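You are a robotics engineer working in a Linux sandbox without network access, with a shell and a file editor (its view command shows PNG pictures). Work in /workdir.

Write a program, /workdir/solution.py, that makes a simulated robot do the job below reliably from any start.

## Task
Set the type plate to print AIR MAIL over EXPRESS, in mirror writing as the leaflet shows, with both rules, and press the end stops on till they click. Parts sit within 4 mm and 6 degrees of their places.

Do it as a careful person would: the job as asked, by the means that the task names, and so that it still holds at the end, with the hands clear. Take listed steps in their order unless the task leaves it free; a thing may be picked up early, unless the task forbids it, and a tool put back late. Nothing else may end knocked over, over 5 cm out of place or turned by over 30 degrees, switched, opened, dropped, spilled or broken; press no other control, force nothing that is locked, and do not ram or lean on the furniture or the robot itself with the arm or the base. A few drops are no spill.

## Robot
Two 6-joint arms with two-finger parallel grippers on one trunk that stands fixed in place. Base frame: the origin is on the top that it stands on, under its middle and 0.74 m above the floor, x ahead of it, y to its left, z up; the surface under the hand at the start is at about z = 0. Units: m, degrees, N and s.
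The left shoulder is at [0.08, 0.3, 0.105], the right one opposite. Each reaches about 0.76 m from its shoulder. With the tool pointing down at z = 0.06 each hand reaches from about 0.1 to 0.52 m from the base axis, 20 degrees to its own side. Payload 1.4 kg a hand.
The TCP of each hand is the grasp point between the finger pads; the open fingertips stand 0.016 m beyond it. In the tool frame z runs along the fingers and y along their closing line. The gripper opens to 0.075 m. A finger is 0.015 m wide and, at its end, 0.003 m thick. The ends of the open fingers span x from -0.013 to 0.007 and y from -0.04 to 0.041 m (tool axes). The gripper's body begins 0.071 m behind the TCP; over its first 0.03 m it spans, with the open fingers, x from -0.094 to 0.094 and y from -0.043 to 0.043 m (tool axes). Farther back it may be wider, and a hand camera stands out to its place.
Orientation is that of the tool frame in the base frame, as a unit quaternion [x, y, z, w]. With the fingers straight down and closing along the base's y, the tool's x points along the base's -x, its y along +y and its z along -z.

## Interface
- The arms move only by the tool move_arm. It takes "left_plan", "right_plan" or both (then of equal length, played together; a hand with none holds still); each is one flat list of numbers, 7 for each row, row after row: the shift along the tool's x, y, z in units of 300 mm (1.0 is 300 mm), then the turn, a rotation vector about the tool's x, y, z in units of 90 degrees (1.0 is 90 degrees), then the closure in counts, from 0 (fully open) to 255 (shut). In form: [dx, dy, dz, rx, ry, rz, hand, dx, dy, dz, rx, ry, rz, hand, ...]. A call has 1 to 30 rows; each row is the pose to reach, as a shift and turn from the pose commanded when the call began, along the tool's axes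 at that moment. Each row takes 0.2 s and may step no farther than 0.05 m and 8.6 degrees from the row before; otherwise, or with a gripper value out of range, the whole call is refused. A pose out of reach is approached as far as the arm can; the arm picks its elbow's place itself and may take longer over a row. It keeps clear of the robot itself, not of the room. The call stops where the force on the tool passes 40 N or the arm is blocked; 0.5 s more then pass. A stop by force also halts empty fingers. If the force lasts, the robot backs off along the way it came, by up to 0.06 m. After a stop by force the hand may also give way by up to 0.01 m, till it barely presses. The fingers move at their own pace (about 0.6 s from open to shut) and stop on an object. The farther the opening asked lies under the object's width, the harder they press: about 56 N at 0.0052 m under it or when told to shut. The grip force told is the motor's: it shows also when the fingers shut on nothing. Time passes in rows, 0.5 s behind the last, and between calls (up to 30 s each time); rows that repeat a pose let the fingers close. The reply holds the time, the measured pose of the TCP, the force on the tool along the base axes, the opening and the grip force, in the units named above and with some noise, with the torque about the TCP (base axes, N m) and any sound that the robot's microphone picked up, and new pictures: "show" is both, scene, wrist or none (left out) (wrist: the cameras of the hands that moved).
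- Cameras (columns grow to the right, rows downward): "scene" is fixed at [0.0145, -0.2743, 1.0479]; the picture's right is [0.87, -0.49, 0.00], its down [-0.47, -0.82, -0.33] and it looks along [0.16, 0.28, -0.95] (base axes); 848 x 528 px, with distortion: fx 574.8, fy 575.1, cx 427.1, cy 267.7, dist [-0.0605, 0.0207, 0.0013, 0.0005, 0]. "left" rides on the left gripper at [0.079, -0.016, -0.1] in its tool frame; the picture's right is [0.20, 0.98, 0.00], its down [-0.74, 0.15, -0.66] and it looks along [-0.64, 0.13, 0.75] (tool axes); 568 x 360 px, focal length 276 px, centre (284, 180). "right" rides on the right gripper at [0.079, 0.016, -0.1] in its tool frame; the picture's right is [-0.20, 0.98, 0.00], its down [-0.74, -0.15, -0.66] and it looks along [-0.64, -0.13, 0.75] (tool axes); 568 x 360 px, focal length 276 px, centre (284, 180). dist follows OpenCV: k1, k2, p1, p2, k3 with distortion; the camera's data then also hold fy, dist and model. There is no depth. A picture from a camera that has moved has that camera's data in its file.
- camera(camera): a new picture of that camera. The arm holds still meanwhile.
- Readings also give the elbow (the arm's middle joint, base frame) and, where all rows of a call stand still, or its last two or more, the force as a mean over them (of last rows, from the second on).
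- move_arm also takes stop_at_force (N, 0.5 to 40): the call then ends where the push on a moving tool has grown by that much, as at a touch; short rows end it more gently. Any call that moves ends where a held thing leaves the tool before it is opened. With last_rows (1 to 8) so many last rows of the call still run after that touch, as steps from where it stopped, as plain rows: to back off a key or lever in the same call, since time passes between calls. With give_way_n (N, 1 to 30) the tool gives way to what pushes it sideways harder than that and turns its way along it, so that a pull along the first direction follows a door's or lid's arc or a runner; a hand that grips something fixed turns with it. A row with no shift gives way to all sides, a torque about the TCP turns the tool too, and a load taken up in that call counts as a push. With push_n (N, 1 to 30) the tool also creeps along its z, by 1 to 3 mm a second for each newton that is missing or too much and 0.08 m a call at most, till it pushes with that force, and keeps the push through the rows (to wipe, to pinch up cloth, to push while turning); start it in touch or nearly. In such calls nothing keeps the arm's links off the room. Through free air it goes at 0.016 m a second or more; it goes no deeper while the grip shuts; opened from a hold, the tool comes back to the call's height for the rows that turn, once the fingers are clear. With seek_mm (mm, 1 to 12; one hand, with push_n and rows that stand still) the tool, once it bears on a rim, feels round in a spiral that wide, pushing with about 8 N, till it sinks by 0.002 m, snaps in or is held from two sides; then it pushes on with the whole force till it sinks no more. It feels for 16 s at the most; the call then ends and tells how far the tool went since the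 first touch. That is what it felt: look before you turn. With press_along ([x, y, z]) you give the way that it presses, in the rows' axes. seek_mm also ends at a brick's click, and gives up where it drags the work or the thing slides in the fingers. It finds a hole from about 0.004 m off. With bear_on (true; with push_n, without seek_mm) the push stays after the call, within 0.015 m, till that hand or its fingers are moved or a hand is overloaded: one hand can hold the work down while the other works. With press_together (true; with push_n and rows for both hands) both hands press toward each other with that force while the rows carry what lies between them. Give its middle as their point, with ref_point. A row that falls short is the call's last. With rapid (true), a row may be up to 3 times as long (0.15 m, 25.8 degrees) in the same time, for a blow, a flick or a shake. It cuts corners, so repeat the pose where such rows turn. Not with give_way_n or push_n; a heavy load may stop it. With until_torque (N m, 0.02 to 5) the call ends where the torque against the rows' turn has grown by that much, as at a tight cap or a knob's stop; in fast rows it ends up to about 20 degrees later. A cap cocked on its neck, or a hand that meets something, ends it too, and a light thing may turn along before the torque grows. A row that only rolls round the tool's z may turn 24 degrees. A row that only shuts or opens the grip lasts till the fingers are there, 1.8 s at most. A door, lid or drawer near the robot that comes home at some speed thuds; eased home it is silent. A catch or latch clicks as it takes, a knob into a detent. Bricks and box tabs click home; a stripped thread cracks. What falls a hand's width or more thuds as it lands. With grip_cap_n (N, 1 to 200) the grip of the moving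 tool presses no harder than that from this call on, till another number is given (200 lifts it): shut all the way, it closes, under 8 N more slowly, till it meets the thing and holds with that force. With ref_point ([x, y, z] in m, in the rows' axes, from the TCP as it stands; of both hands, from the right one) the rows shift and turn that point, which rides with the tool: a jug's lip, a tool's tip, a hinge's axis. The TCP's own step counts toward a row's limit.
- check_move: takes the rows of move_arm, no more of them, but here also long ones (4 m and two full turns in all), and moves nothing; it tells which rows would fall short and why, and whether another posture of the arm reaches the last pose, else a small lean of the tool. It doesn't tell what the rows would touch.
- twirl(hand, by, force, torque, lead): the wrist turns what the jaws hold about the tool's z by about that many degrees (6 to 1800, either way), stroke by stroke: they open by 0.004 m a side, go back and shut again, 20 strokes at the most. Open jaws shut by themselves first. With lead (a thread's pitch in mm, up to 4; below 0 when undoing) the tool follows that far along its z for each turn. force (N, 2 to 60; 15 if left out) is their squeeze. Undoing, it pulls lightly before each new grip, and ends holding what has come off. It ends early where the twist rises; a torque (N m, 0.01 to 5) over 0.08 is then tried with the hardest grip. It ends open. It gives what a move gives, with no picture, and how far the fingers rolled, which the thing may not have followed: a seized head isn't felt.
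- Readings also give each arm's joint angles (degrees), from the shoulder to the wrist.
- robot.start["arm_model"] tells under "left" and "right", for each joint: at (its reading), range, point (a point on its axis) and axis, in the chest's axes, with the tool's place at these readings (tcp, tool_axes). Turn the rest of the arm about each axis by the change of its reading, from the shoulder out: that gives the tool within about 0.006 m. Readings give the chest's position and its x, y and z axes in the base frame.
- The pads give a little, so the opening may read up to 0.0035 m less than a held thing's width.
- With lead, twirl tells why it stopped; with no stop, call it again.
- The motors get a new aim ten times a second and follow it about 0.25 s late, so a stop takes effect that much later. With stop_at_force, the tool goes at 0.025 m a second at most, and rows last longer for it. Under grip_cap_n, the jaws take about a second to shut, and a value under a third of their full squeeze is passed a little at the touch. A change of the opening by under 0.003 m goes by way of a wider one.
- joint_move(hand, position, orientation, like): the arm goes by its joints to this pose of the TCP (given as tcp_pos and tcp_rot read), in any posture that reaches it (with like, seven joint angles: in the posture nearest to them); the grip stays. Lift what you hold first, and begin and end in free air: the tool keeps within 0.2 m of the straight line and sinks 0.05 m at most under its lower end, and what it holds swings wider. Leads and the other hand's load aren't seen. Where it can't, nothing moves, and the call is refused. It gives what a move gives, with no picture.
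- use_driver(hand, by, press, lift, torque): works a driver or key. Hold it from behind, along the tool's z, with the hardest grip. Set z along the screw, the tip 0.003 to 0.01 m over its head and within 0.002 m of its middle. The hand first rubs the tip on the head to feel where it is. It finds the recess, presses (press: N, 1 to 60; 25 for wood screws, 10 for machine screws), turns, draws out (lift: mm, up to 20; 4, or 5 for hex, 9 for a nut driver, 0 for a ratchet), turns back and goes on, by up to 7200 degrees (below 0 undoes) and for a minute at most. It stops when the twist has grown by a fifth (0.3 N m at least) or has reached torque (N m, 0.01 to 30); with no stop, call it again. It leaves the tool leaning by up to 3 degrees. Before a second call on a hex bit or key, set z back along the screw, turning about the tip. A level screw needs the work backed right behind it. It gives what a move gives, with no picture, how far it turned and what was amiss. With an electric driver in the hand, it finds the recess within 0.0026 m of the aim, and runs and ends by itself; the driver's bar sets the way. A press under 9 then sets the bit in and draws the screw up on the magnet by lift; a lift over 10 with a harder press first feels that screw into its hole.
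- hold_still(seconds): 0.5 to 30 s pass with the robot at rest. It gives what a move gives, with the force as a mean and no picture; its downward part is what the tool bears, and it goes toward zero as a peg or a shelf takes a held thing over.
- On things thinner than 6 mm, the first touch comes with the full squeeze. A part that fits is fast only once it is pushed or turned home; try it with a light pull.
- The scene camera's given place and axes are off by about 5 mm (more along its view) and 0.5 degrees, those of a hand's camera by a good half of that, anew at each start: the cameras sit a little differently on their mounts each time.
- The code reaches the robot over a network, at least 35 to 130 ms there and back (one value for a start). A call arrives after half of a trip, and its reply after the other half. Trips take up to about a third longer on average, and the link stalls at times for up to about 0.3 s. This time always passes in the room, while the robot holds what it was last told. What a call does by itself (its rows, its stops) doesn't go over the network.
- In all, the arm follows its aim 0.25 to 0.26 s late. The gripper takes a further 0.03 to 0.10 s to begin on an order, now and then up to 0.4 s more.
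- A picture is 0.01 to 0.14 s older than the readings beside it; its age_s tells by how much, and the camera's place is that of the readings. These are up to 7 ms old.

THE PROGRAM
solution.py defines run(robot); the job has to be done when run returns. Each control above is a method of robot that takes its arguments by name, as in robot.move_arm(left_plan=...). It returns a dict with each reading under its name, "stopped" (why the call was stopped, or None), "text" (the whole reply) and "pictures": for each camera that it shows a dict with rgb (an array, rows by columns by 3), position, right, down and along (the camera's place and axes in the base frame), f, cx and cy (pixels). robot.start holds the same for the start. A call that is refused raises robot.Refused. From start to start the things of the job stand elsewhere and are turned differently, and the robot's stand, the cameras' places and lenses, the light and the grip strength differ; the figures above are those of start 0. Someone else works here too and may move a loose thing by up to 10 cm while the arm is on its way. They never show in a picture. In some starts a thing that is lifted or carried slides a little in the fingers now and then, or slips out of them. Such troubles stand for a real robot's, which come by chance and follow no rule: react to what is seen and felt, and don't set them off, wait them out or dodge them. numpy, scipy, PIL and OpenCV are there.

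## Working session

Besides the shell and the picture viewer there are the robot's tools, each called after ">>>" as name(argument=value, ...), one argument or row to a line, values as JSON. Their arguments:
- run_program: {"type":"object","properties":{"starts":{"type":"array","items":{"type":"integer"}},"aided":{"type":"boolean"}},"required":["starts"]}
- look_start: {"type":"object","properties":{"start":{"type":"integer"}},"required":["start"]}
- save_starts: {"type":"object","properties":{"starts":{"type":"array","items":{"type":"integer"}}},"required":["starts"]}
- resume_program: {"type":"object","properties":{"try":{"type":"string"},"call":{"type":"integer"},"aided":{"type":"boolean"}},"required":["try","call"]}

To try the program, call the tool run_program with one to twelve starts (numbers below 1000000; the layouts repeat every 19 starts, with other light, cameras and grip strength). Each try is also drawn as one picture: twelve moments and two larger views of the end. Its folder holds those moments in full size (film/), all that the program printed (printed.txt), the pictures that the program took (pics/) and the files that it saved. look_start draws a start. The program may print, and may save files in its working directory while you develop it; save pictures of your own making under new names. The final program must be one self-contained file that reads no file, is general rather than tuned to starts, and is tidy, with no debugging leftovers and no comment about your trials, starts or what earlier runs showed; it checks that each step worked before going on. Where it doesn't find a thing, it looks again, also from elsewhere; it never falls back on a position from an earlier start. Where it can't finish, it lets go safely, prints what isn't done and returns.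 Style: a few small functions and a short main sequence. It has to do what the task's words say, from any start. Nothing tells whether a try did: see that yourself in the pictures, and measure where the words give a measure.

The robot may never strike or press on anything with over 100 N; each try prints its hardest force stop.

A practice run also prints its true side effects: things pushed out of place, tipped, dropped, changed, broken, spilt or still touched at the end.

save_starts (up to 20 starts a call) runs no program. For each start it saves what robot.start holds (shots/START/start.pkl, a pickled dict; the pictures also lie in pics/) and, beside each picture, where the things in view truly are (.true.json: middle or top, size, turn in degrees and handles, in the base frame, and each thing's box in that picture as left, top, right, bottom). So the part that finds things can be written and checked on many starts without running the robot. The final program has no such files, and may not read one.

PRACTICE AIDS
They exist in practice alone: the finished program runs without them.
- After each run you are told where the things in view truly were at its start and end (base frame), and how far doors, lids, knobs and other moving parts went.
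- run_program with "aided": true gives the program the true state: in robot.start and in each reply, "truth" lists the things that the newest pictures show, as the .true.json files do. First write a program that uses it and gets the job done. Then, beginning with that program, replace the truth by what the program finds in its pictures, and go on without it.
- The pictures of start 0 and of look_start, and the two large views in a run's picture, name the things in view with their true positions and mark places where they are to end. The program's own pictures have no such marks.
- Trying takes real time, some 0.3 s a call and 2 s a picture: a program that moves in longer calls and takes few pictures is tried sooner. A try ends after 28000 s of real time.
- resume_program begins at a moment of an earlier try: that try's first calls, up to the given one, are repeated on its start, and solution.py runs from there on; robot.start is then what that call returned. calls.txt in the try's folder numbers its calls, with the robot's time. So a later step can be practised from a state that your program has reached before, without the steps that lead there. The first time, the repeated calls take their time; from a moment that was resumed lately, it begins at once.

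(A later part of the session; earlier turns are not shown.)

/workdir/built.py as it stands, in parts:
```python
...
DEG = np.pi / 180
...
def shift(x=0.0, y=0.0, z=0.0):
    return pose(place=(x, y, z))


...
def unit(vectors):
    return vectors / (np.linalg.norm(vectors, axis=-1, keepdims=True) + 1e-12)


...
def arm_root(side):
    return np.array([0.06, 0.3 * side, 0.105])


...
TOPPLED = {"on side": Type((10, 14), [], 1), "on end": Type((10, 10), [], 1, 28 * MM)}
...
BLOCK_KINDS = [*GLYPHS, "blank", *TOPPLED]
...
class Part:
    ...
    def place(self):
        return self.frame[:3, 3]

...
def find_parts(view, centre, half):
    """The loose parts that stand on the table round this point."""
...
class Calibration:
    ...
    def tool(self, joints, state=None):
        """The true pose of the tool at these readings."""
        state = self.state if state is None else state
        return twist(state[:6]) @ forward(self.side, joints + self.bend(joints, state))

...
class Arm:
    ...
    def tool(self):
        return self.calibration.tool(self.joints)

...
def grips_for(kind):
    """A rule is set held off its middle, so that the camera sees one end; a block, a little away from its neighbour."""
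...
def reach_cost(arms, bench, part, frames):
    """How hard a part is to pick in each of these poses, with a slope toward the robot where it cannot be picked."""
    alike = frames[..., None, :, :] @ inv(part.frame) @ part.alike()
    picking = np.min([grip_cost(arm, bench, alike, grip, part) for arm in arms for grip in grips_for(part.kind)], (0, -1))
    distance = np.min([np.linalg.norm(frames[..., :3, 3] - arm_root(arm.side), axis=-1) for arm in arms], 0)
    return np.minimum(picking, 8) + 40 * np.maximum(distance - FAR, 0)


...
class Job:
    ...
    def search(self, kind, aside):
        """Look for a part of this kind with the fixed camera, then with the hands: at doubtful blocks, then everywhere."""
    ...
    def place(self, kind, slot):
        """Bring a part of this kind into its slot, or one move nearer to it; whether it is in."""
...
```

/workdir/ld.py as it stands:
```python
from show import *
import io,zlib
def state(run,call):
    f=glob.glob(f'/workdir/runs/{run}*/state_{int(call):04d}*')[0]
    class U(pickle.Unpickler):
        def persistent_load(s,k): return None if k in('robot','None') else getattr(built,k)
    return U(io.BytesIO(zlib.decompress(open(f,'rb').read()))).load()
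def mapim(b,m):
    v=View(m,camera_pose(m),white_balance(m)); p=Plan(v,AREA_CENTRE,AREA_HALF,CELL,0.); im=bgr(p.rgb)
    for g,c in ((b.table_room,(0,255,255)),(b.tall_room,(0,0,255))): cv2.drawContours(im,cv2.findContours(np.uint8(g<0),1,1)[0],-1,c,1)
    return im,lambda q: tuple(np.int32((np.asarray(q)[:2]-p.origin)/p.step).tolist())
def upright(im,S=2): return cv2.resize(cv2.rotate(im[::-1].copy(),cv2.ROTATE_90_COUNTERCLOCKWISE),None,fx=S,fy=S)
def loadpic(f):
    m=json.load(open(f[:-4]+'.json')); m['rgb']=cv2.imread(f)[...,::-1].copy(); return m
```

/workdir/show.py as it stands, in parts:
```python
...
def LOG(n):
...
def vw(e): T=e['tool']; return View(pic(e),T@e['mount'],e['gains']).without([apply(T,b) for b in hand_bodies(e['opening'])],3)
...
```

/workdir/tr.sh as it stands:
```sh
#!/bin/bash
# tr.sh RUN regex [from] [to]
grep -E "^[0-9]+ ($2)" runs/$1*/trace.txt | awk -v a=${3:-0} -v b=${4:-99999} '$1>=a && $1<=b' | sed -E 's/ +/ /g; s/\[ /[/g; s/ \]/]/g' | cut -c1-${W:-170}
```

View /workdir/v/m.png

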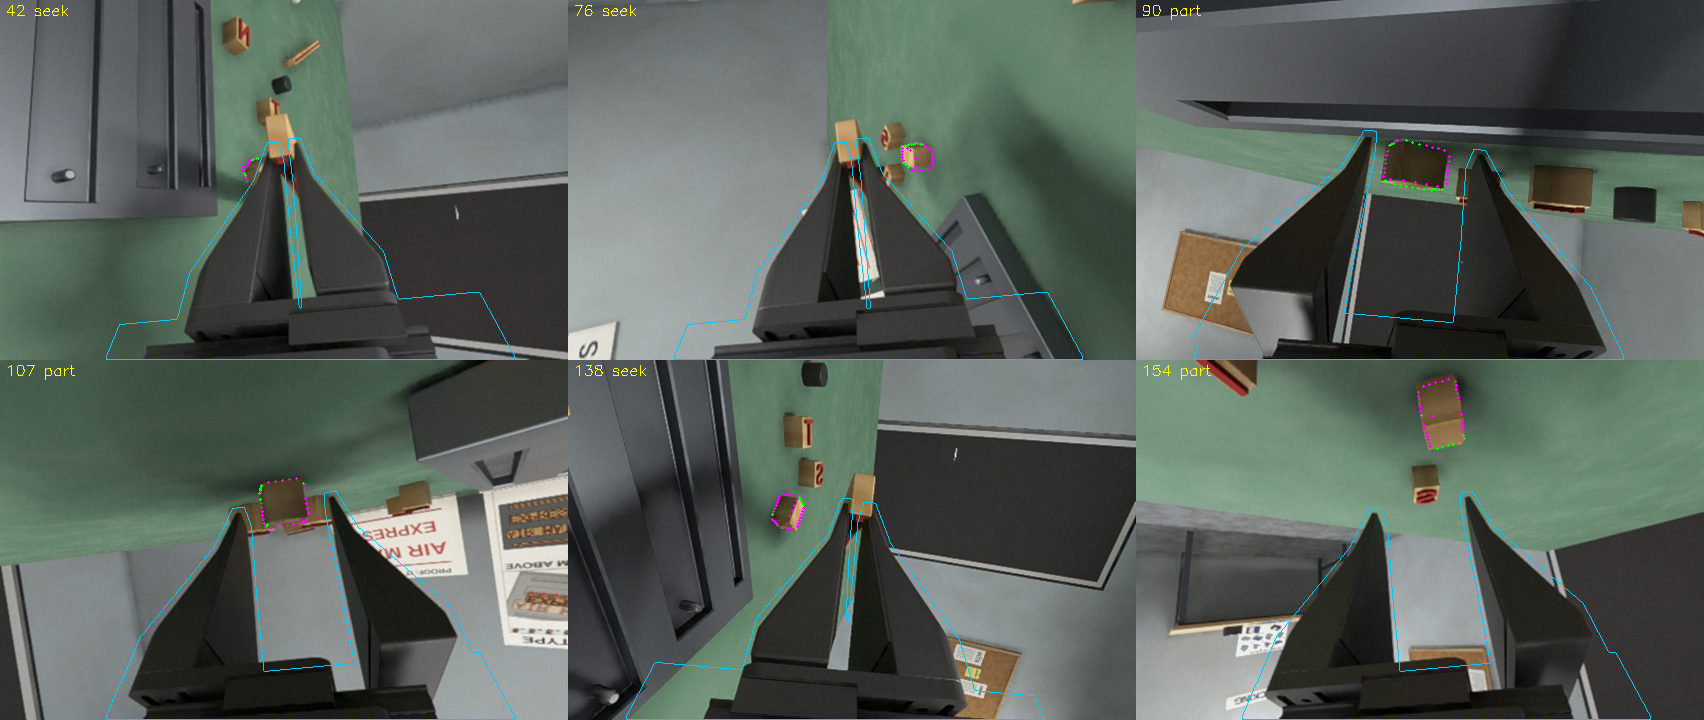

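```bash
cd /workdir && sed -n '/^def read_block/,/^def find_rules/p' src/e_find.py | head -90; grep -n "^def " src/e_find.py src/c_view.py
```

```text
def read_block(view, spot, foot=0.0):
    """The block near this spot: its letter and pose, by correlation with every letter in every turn."""
    centre = np.append(spot, foot)
    eye, blur = view.camera[:3, 3] - centre, float(np.clip(view.pixel_size(centre) / MM, 1, 2.5))
    bodies = {kind: body_templates(kind, eye, blur) for kind in ("blank", *TOPPLED)}
    templates = np.vstack(INK_SHARE * ink_templates(eye, blur) + [bodies.get(kind, bodies["blank"]) for kind in BLOCK_KINDS])
    plan = Plan(view, spot, 31 * MM, MM, foot + RELIEF)
    red = np.float32(plan.rgb @ RED / np.sqrt(plan.bright + 20))
    values, weights = (np.lib.stride_tricks.sliding_window_view(image, WINDOW.shape)[..., WINDOW].reshape(225, -1)
                       for image in (red, np.float32(plan.clear)))

    def correlate(shifts):
        weight = weights[shifts] / (weights[shifts].sum(1, keepdims=True) + 1)
        centred = values[shifts] - (weight * values[shifts]).sum(1, keepdims=True)
        spread = weight @ (templates ** 2).T - (weight @ templates.T) ** 2
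        return (weight * centred) @ templates.T / np.sqrt((weight * centred ** 2).sum(1)[:, None] * spread.clip(1e-3) + 1e-6)

    cells = np.argwhere(np.ones((15, 15)))
    coarse = np.flatnonzero((cells % 2 == 1).all(1))
    near = np.flatnonzero(np.abs(cells - cells[coarse[correlate(coarse).max(1).argmax()]]).max(1) <= 2)
    scores = correlate(near).reshape(len(near), len(BLOCK_KINDS), len(YAWS))
    cell, kind, yaw = np.unravel_index(scores.argmax(), scores.shape)
    frame = flat_pose(*(spot + (cells[near[cell], ::-1] - 7) * MM), YAWS[yaw], foot)
    visible = weights[near[cell]].mean()
    trust = (unit(eye)[2] * visible ** 2) ** 2 / blur
    return Part(BLOCK_KINDS[kind], frame, scores.max() - 0.3 * (1 - visible), trust * scores.max(0))


def find_blocks(view, plan, foot=0.0):
    """Blocks on the table or, if their foot is higher, on the plate, where they may lie aslant."""
    score = plan.mean(plan.warm, 13 * MM) - plan.mean(plan.warm, 32 * MM, 24 * MM)
    alone = foot > 0 or plan.mean(plan.green, 36 * MM, 26 * MM) > 0.3
    blocks = [read_block(view, spot, foot) for spot in plan.peaks(score * alone, 0.55, 30 * MM)]
    return [block for block in blocks if block.score > (0.4 if foot else 0.75)]


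def find_stops(view, plan):
    shade = plan.mean(plan.bright * plan.green, 34 * MM, 22 * MM) / (plan.mean(plan.green, 34 * MM, 22 * MM) + 0.01)
    dark = plan.clear & ~plan.green & ~plan.warm & (plan.bright < 0.95 * shade)
    score = plan.mean(dark, 11 * MM) - 2 * plan.mean(dark, 32 * MM, 22 * MM)
    alone = plan.mean(plan.green, 32 * MM, 22 * MM) > 0.6
    stops = [Part("stop", flat_pose(*spot, 0)) for spot in plan.peaks(score * alone, 0.55, 30 * MM)]
    for stop in stops:
        stop.score = fit_edges(view, SHAPES["stop"].edges, stop.frame, ON_TABLE + [0, 0, 0.01, 0, 0, 0], (4, 3, 2)).share
    return [stop for stop in stops if stop.score > 0.6]


def find_rules(view, centre, half):
src/e_find.py:91:def letter_faces():
src/e_find.py:98:def ink_templates(eye, blur):
src/e_find.py:106:def body_templates(kind, eye, blur):
src/e_find.py:120:def read_block(view, spot, foot=0.0):
src/e_find.py:148:def find_blocks(view, plan, foot=0.0):
src/e_find.py:156:def find_stops(view, plan):
src/e_find.py:167:def find_rules(view, centre, half):
src/e_find.py:194:def find_parts(view, centre, half):
src/e_find.py:203:def nearest_half_turn(frame, like):
src/e_find.py:207:def find_plate(view, centre, half, yaws=YAWS[:36]):
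src/c_view.py:10:def camera_pose(picture):
src/c_view.py:15:def white_balance(picture):
src/c_view.py:22:def is_green(colours):
src/c_view.py:26:def sample(image, pixels):
src/c_view.py:79:def edge(start, end, outward, contrast, step=4 * MM):
src/c_view.py:88:def find_edges(view, frame, edges, reach):
src/c_view.py:126:def fit_edges(view, model, guess, leeway, reaches=(6, 4, 2.5, 2), start=None):
```

```bash
cd /workdir && python3 - <<'E'
from ld import *
np.set_printoptions(precision=1,suppress=True,linewidth=200)
L=LOG('054')
for i in list(range(86,92))+list(range(111,117)):
    e=L[i]; print(i,e['tag'],(e['tool'][:3,3]-e['frame'][:3,3])*1000,round(np.arccos(-e['tool'][2,2])/DEG),np.degrees(e['joints']),'cam z',round((e['tool']@e['mount'])[2,3]*1000))
print(grips_for('blank')[6].tool[:3,3]*1000)
E
W=110 ./tr.sh 054 "stroke" 138 150; grep -E " #(8[6-9]|9[0-3]) " runs/054*/texts.txt | cut -c1-220
```

```text
86 part [-32.2  17.5  78.5] 45 [-26.3  59.2 -55.2  41.2 -11.1   5.1] cam z 91
87 part [-11.2   7.4  47.7] 46 [-28.   69.5 -67.7  42.1  -2.2  -3.7] cam z 58
88 part [-15.7  10.1  15.6] 42 [-28.1  76.5 -76.2  47.   -1.4  -4.9] cam z 34
89 part [-16.2  10.1  15.9] 42 [-28.8  76.5 -76.2  47.2   2.4  -8.4] cam z 34
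90 part [-17.9   9.2  16.8] 42 [-29.1  76.4 -76.2  47.3   3.7 -10. ] cam z 34
91 part [-17.6  11.8  16.1] 43 [-28.2  76.6 -76.2  46.4  -0.4  -5.6] cam z 33
111 part [-35.3  17.   79.6] 45 [-25.7  60.5 -57.9  43.4 -15.    9.1] cam z 91
112 part [-25.7  17.6  16.7] 41 [-25.3  73.1 -70.2  47.4 -15.3   9.7] cam z 37
113 part [-24.8  14.6  16.2] 42 [-24.9  75.6 -74.9  49.1 -16.3  10.8] cam z 35
114 part [-23.7  12.7  16.7] 42 [-25.1  76.3 -76.2  49.5 -16.    9.9] cam z 35
115 part [-24.1  15.3  16.3] 42 [-25.   76.3 -76.2  49.3 -16.1  10.4] cam z 34
116 part [-23.   14.7  16.4] 42 [-24.9  76.4 -76.2  49.4 -16.6  11.2] cam z 34
[-9.5  0.  27.3]
140 stroke L t=860.0 [0.3 0.2 -2.1] [-0.3, -1.1, -0.2]
141 stroke L t=862.4 [0.5 -0.3 3.8] [-0.1, -0.2, -0.8]
142 stroke L t=864.1 [1.8 -1.7 9.7] [-0.5, -0.2, 0.2]
143 stroke L t=865.6 [3.3 -2.4 15.1] [-0.2, 0.3, 0.3]
144 stroke L t=866.9 [4.3 -2.4 16.5] [-0.8, 0.0, 1.1]
145 stroke L t=870.6 [4.9 4.5 9.8] [0.0, 1.3, 0.2]
146 stroke L t=874.2 [3.6 1.6 9.4] [-1.0, 0.9, 0.9]
147 stroke L t=877.9 [3.1 2.4 8.9] [0.7, 1.4, 2.0]
148 stroke L t=881.3 [3.4 1.9 7.8] [-0.6, 6.4, 0.6]
149 stroke L t=883.4 [0. -1.9 -3.1] [0.7, -0.1, -0.9]
156 #86 check_move every row is in reach
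157 #86 check_move every row is in reach
158 #86 move_arm time_s: 560.4 | left joints allow a turn about the tool's z of: [110.0, -120.0]
159 #87 move_arm time_s: 562.7 | left joints allow a turn about the tool's z of: [120.0, -110.0]
160 #88 move_arm time_s: 564.7 | left joints allow a turn about the tool's z of: [120.0, -110.0]
161 #89 move_arm time_s: 566.0 | left joints allow a turn about the tool's z of: [130.0, -110.0]
162 #90 move_arm time_s: 567.3 | left joints allow a turn about the tool's z of: [40.0, -110.0]
163 #91 move_arm time_s: 568.5 | left joints allow a turn about the tool's z of: [120.0, -110.0]
164 #93 move_arm time_s: 569.6 | left hand out of reach, approached as far as the arm can: row 2 (row 2: the arm is stretched; short by 0.01 m and 0.0 degrees) | left joints allow a turn about the tool's z of: [120.0, -1
```

```bash
cd /workdir && cat > t69.py <<'E'
from ld import *
import re
seen={}
for d in sorted(glob.glob('runs/0*_start*')):
    n=int(d.split('start')[1]); S=sorted(glob.glob(d+'/state_*_A.z'))
    if S and int(d[5:8])>=30 and int(d[5:8])<46: seen[n%19]=(d,S[0])
for k in sorted(seen):
    d,s=seen[k]
    try: job=state(d[5:],re.search(r'state_(\d+)',s)[1])
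    except Exception as x: print(k,x); continue
    b=job.bench; out=[]
    for p in b.parts:
        a=min(job.arms,key=lambda a:np.linalg.norm(p.place-arm_root(a.side))); r=np.linalg.norm((p.place-arm_root(a.side))[:2])
        if r>.59:
            F=shift(*unit((p.place-arm_root(a.side))*[1,1,0])*.012)@p.frame
            out.append(f"{p.kind}({p.place[0]:.2f},{p.place[1]:.2f}) r={r:.3f} {reach_cost(job.arms,b,p,p.frame):.1f}/{reach_cost(job.arms,b,p,F):.1f}")
    print(k,d[5:8],'; '.join(out))
E
python3 t69.py
```

```text
0 042 
1 040 
2 040 
3 040 
4 040 
5 039 
6 039 rule(0.71,-0.27) r=0.650 10.3/10.8; blank(0.60,-0.56) r=0.594 0.3/0.8
7 040 
8 040 
9 042 
10 040 
11 035 rule(0.70,-0.31) r=0.639 9.9/10.4; S(0.65,-0.40) r=0.596 0.4/0.9; blank(0.65,-0.12) r=0.620 1.7/2.7
12 039 
13 040 
14 035 rule(0.73,-0.30) r=0.670 11.1/11.6; S(0.66,-0.48) r=0.626 1.8/2.2; blank(0.67,-0.19) r=0.624 1.7/2.2
15 039 
16 045 rule(0.79,0.20) r=0.732 13.6/14.1; blank(0.80,-0.12) r=0.762 14.8/15.2; S(0.69,0.01) r=0.700 12.3/12.8; T(0.66,0.05) r=0.654 3.1/11.0; stop(0.70,0.10) r=0.669 4.4/5.2
17 039 
18 035 P(0.65,-0.30) r=0.592 0.2/1.1; S(0.74,-0.26) r=0.677 6.4/11.9; stop(0.67,-0.37) r=0.612 1.2/1.7
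```

```bash
cd /workdir && python3 - <<'E'
from ld import *
np.set_printoptions(precision=3,suppress=True,linewidth=200)
for run,ids in (('054',(9,13,76,86,105,111,134,138,154,158,162,175,183,191)),('052',(8,10,28,105)),('053',(9,13,30,41))):
  L=LOG(run)
  for i in ids:
    e=L[i]; v=vw(e); p=e['frame'][:3,3]
    F=[b for b in find_parts(v,p,.13) if np.linalg.norm(b.place-p)<.03 and b.kind in BLOCK_KINDS]
    for b in F:
        ev=b.evidence.max(1)/b.evidence.max()*b.score
        print(run,i,e['kind'],'->',b.kind,((b.place-p)*1000)[:2].round(),'elev %.2f'%unit(v.camera[:3,3]-p)[2],'score %.2f'%b.score,{k:round(float(ev[BLOCK_KINDS.index(k)]),3) for k in ('blank',*TOPPLED)},'trust %.3f'%b.evidence.max())
    if not F: print(run,i,'none')
E
```

```text
054 9 blank -> blank [12. -5.] elev 0.45 score 0.98 {'blank': 0.981, 'on side': 0.981, 'on end': 0.694} trust 0.159
054 13 blank -> blank [-1.  1.] elev 0.61 score 0.99 {'blank': 0.988, 'on side': 0.988, 'on end': 0.779} trust 0.328
054 76 blank -> on end [ -8. -15.] elev 0.46 score 0.96 {'blank': 0.636, 'on side': 0.605, 'on end': 0.962} trust 0.196
054 86 blank -> blank [1. 0.] elev 0.49 score 0.97 {'blank': 0.966, 'on side': 0.966, 'on end': 0.645} trust 0.213
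054 105 blank -> on end [-15. -19.] elev 0.42 score 0.86 {'blank': 0.56, 'on side': 0.498, 'on end': 0.859} trust 0.176
054 111 blank -> blank [1. 0.] elev 0.49 score 0.97 {'blank': 0.97, 'on side': 0.97, 'on end': 0.643} trust 0.212
054 134 blank -> blank [-3.  7.] elev 0.62 score 0.99 {'blank': 0.987, 'on side': 0.987, 'on end': 0.777} trust 0.359
054 138 blank -> blank [ 3. -3.] elev 0.47 score 0.97 {'blank': 0.973, 'on side': 0.973, 'on end': 0.624} trust 0.179
054 138 blank -> on end [-16.   4.] elev 0.47 score 0.92 {'blank': 0.568, 'on side': 0.581, 'on end': 0.916} trust 0.209
054 154 blank -> blank [ 1. -1.] elev 0.65 score 0.97 {'blank': 0.971, 'on side': 0.955, 'on end': 0.834} trust 0.374
054 158 blank -> blank [0. 0.] elev 0.62 score 0.98 {'blank': 0.984, 'on side': 0.964, 'on end': 0.797} trust 0.348
054 162 blank -> blank [0. 0.] elev 0.61 score 0.98 {'blank': 0.981, 'on side': 0.955, 'on end': 0.844} trust 0.338
054 175 on end -> on end [ 0. -1.] elev 0.51 score 0.99 {'blank': 0.71, 'on side': 0.641, 'on end': 0.991} trust 0.275
054 175 on end -> on side [17. 15.] elev 0.51 score 0.91 {'blank': 0.905, 'on side': 0.907, 'on end': 0.744} trust 0.174
054 183 on end -> on side [  7. -13.] elev 0.53 score 0.79 {'blank': 0.771, 'on side': 0.793, 'on end': 0.7} trust 0.180
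054 183 on end -> on end [-2.  2.] elev 0.53 score 0.99 {'blank': 0.723, 'on side': 0.654, 'on end': 0.987} trust 0.296
054 191 blank -> on side [0. 0.] elev 0.76 score 0.99 {'blank': 0.988, 'on side': 0.989, 'on end': 0.828} trust 0.558
052 8 none
052 10 blank -> blank [0. 0.] elev 0.63 score 0.81 {'blank': 0.815, 'on side': 0.815, 'on end': 0.719} trust 0.013
052 28 on end -> on end [0. 0.] elev 0.68 score 0.95 {'blank': 0.896, 'on side': 0.813, 'on end': 0.954} trust 0.239
052 105 blank -> on end [-15. -11.] elev 0.44 score 0.84 {'blank': 0.586, 'on side': 0.588, 'on end': 0.84} trust 0.177
053 9 blank -> blank [12. -5.] elev 0.45 score 0.98 {'blank': 0.983, 'on side': 0.983, 'on end': 0.695} trust 0.157
053 13 blank -> blank [-1.  1.] elev 0.62 score 0.99 {'blank': 0.989, 'on side': 0.989, 'on end': 0.761} trust 0.347
053 30 blank -> blank [-1.  0.] elev 0.49 score 0.96 {'blank': 0.964, 'on side': 0.964, 'on end': 0.636} trust 0.218
053 41 blank -> on side [-1. -1.] elev 0.74 score 0.99 {'blank': 0.985, 'on side': 0.985, 'on end': 0.833} trust 0.540
```

```bash
cd /workdir && ls && wc -l src/*.py && ls runs | tail -8
```

```text
__pycache__
ba.pkl
blk.py
build.py
built.py
cal0.pkl
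cal10.pkl
cal5.pkl
dev.py
ds_way.pkl
e1.py
e10.py
e2.py
e3.py
e4.py
e5.py
e6.py
e7.py
e8.py
e9.py
ed.py
exp.py
exp2.py
fin.py
fin2.py
final_bak4.py
glyphs.pkl
header.txt
ld.py
mont.py
o0.txt
o10.txt
o5.txt
p1.py
p2.py
p3.py
p4.py
pics
runs
shots
show.py
sm.py
solution.py
src
src_bak1
src_bak2
src_bak3
src_bak4
src_hook
st.py
start0
t1.py
t10.py
t11.py
t12.py
t13.py
t14.py
t15.py
t16.py
t17.py
t18.py
t19.py
t2.py
t20.py
t21.py
t22.py
t23.py
t24.py
t25.py
t26.py
t27.py
t28.py
t29.py
t3.py
t30.py
t31.py
t32.py
t33.py
t34.py
t35.py
t36.py
t37.py
t38.py
t4.py
t40.py
t41.py
t42.py
t43.py
t44.py
t45.py
t46.py
t47.py
t5.py
t50.py
t51.py
t52.py
t53.py
t54.py
t55.py
t56.py
t57.py
t58.py
t6.py
t60.py
t61.py
t62.py
t63.py
t64.py
t65.py
t66.py
t67.py
t68.py
t69.py
t7.py
t8.py
t9.py
texts.txt
tr.sh
tracer.py
u.py
v
   90 src/a_geom.py
   55 src/b_kin.py
  152 src/c_view.py
  212 src/d_shapes.py
  220 src/e_find.py
  187 src/g_arm.py
  139 src/h_bench.py
  333 src/i_plan.py
  381 src/j_hand.py
  192 src/k_job.py
 1961 total
051_start205
051_start206
051_start207
051_start208
051_start209
052_start16
053_start16
054_start16
```

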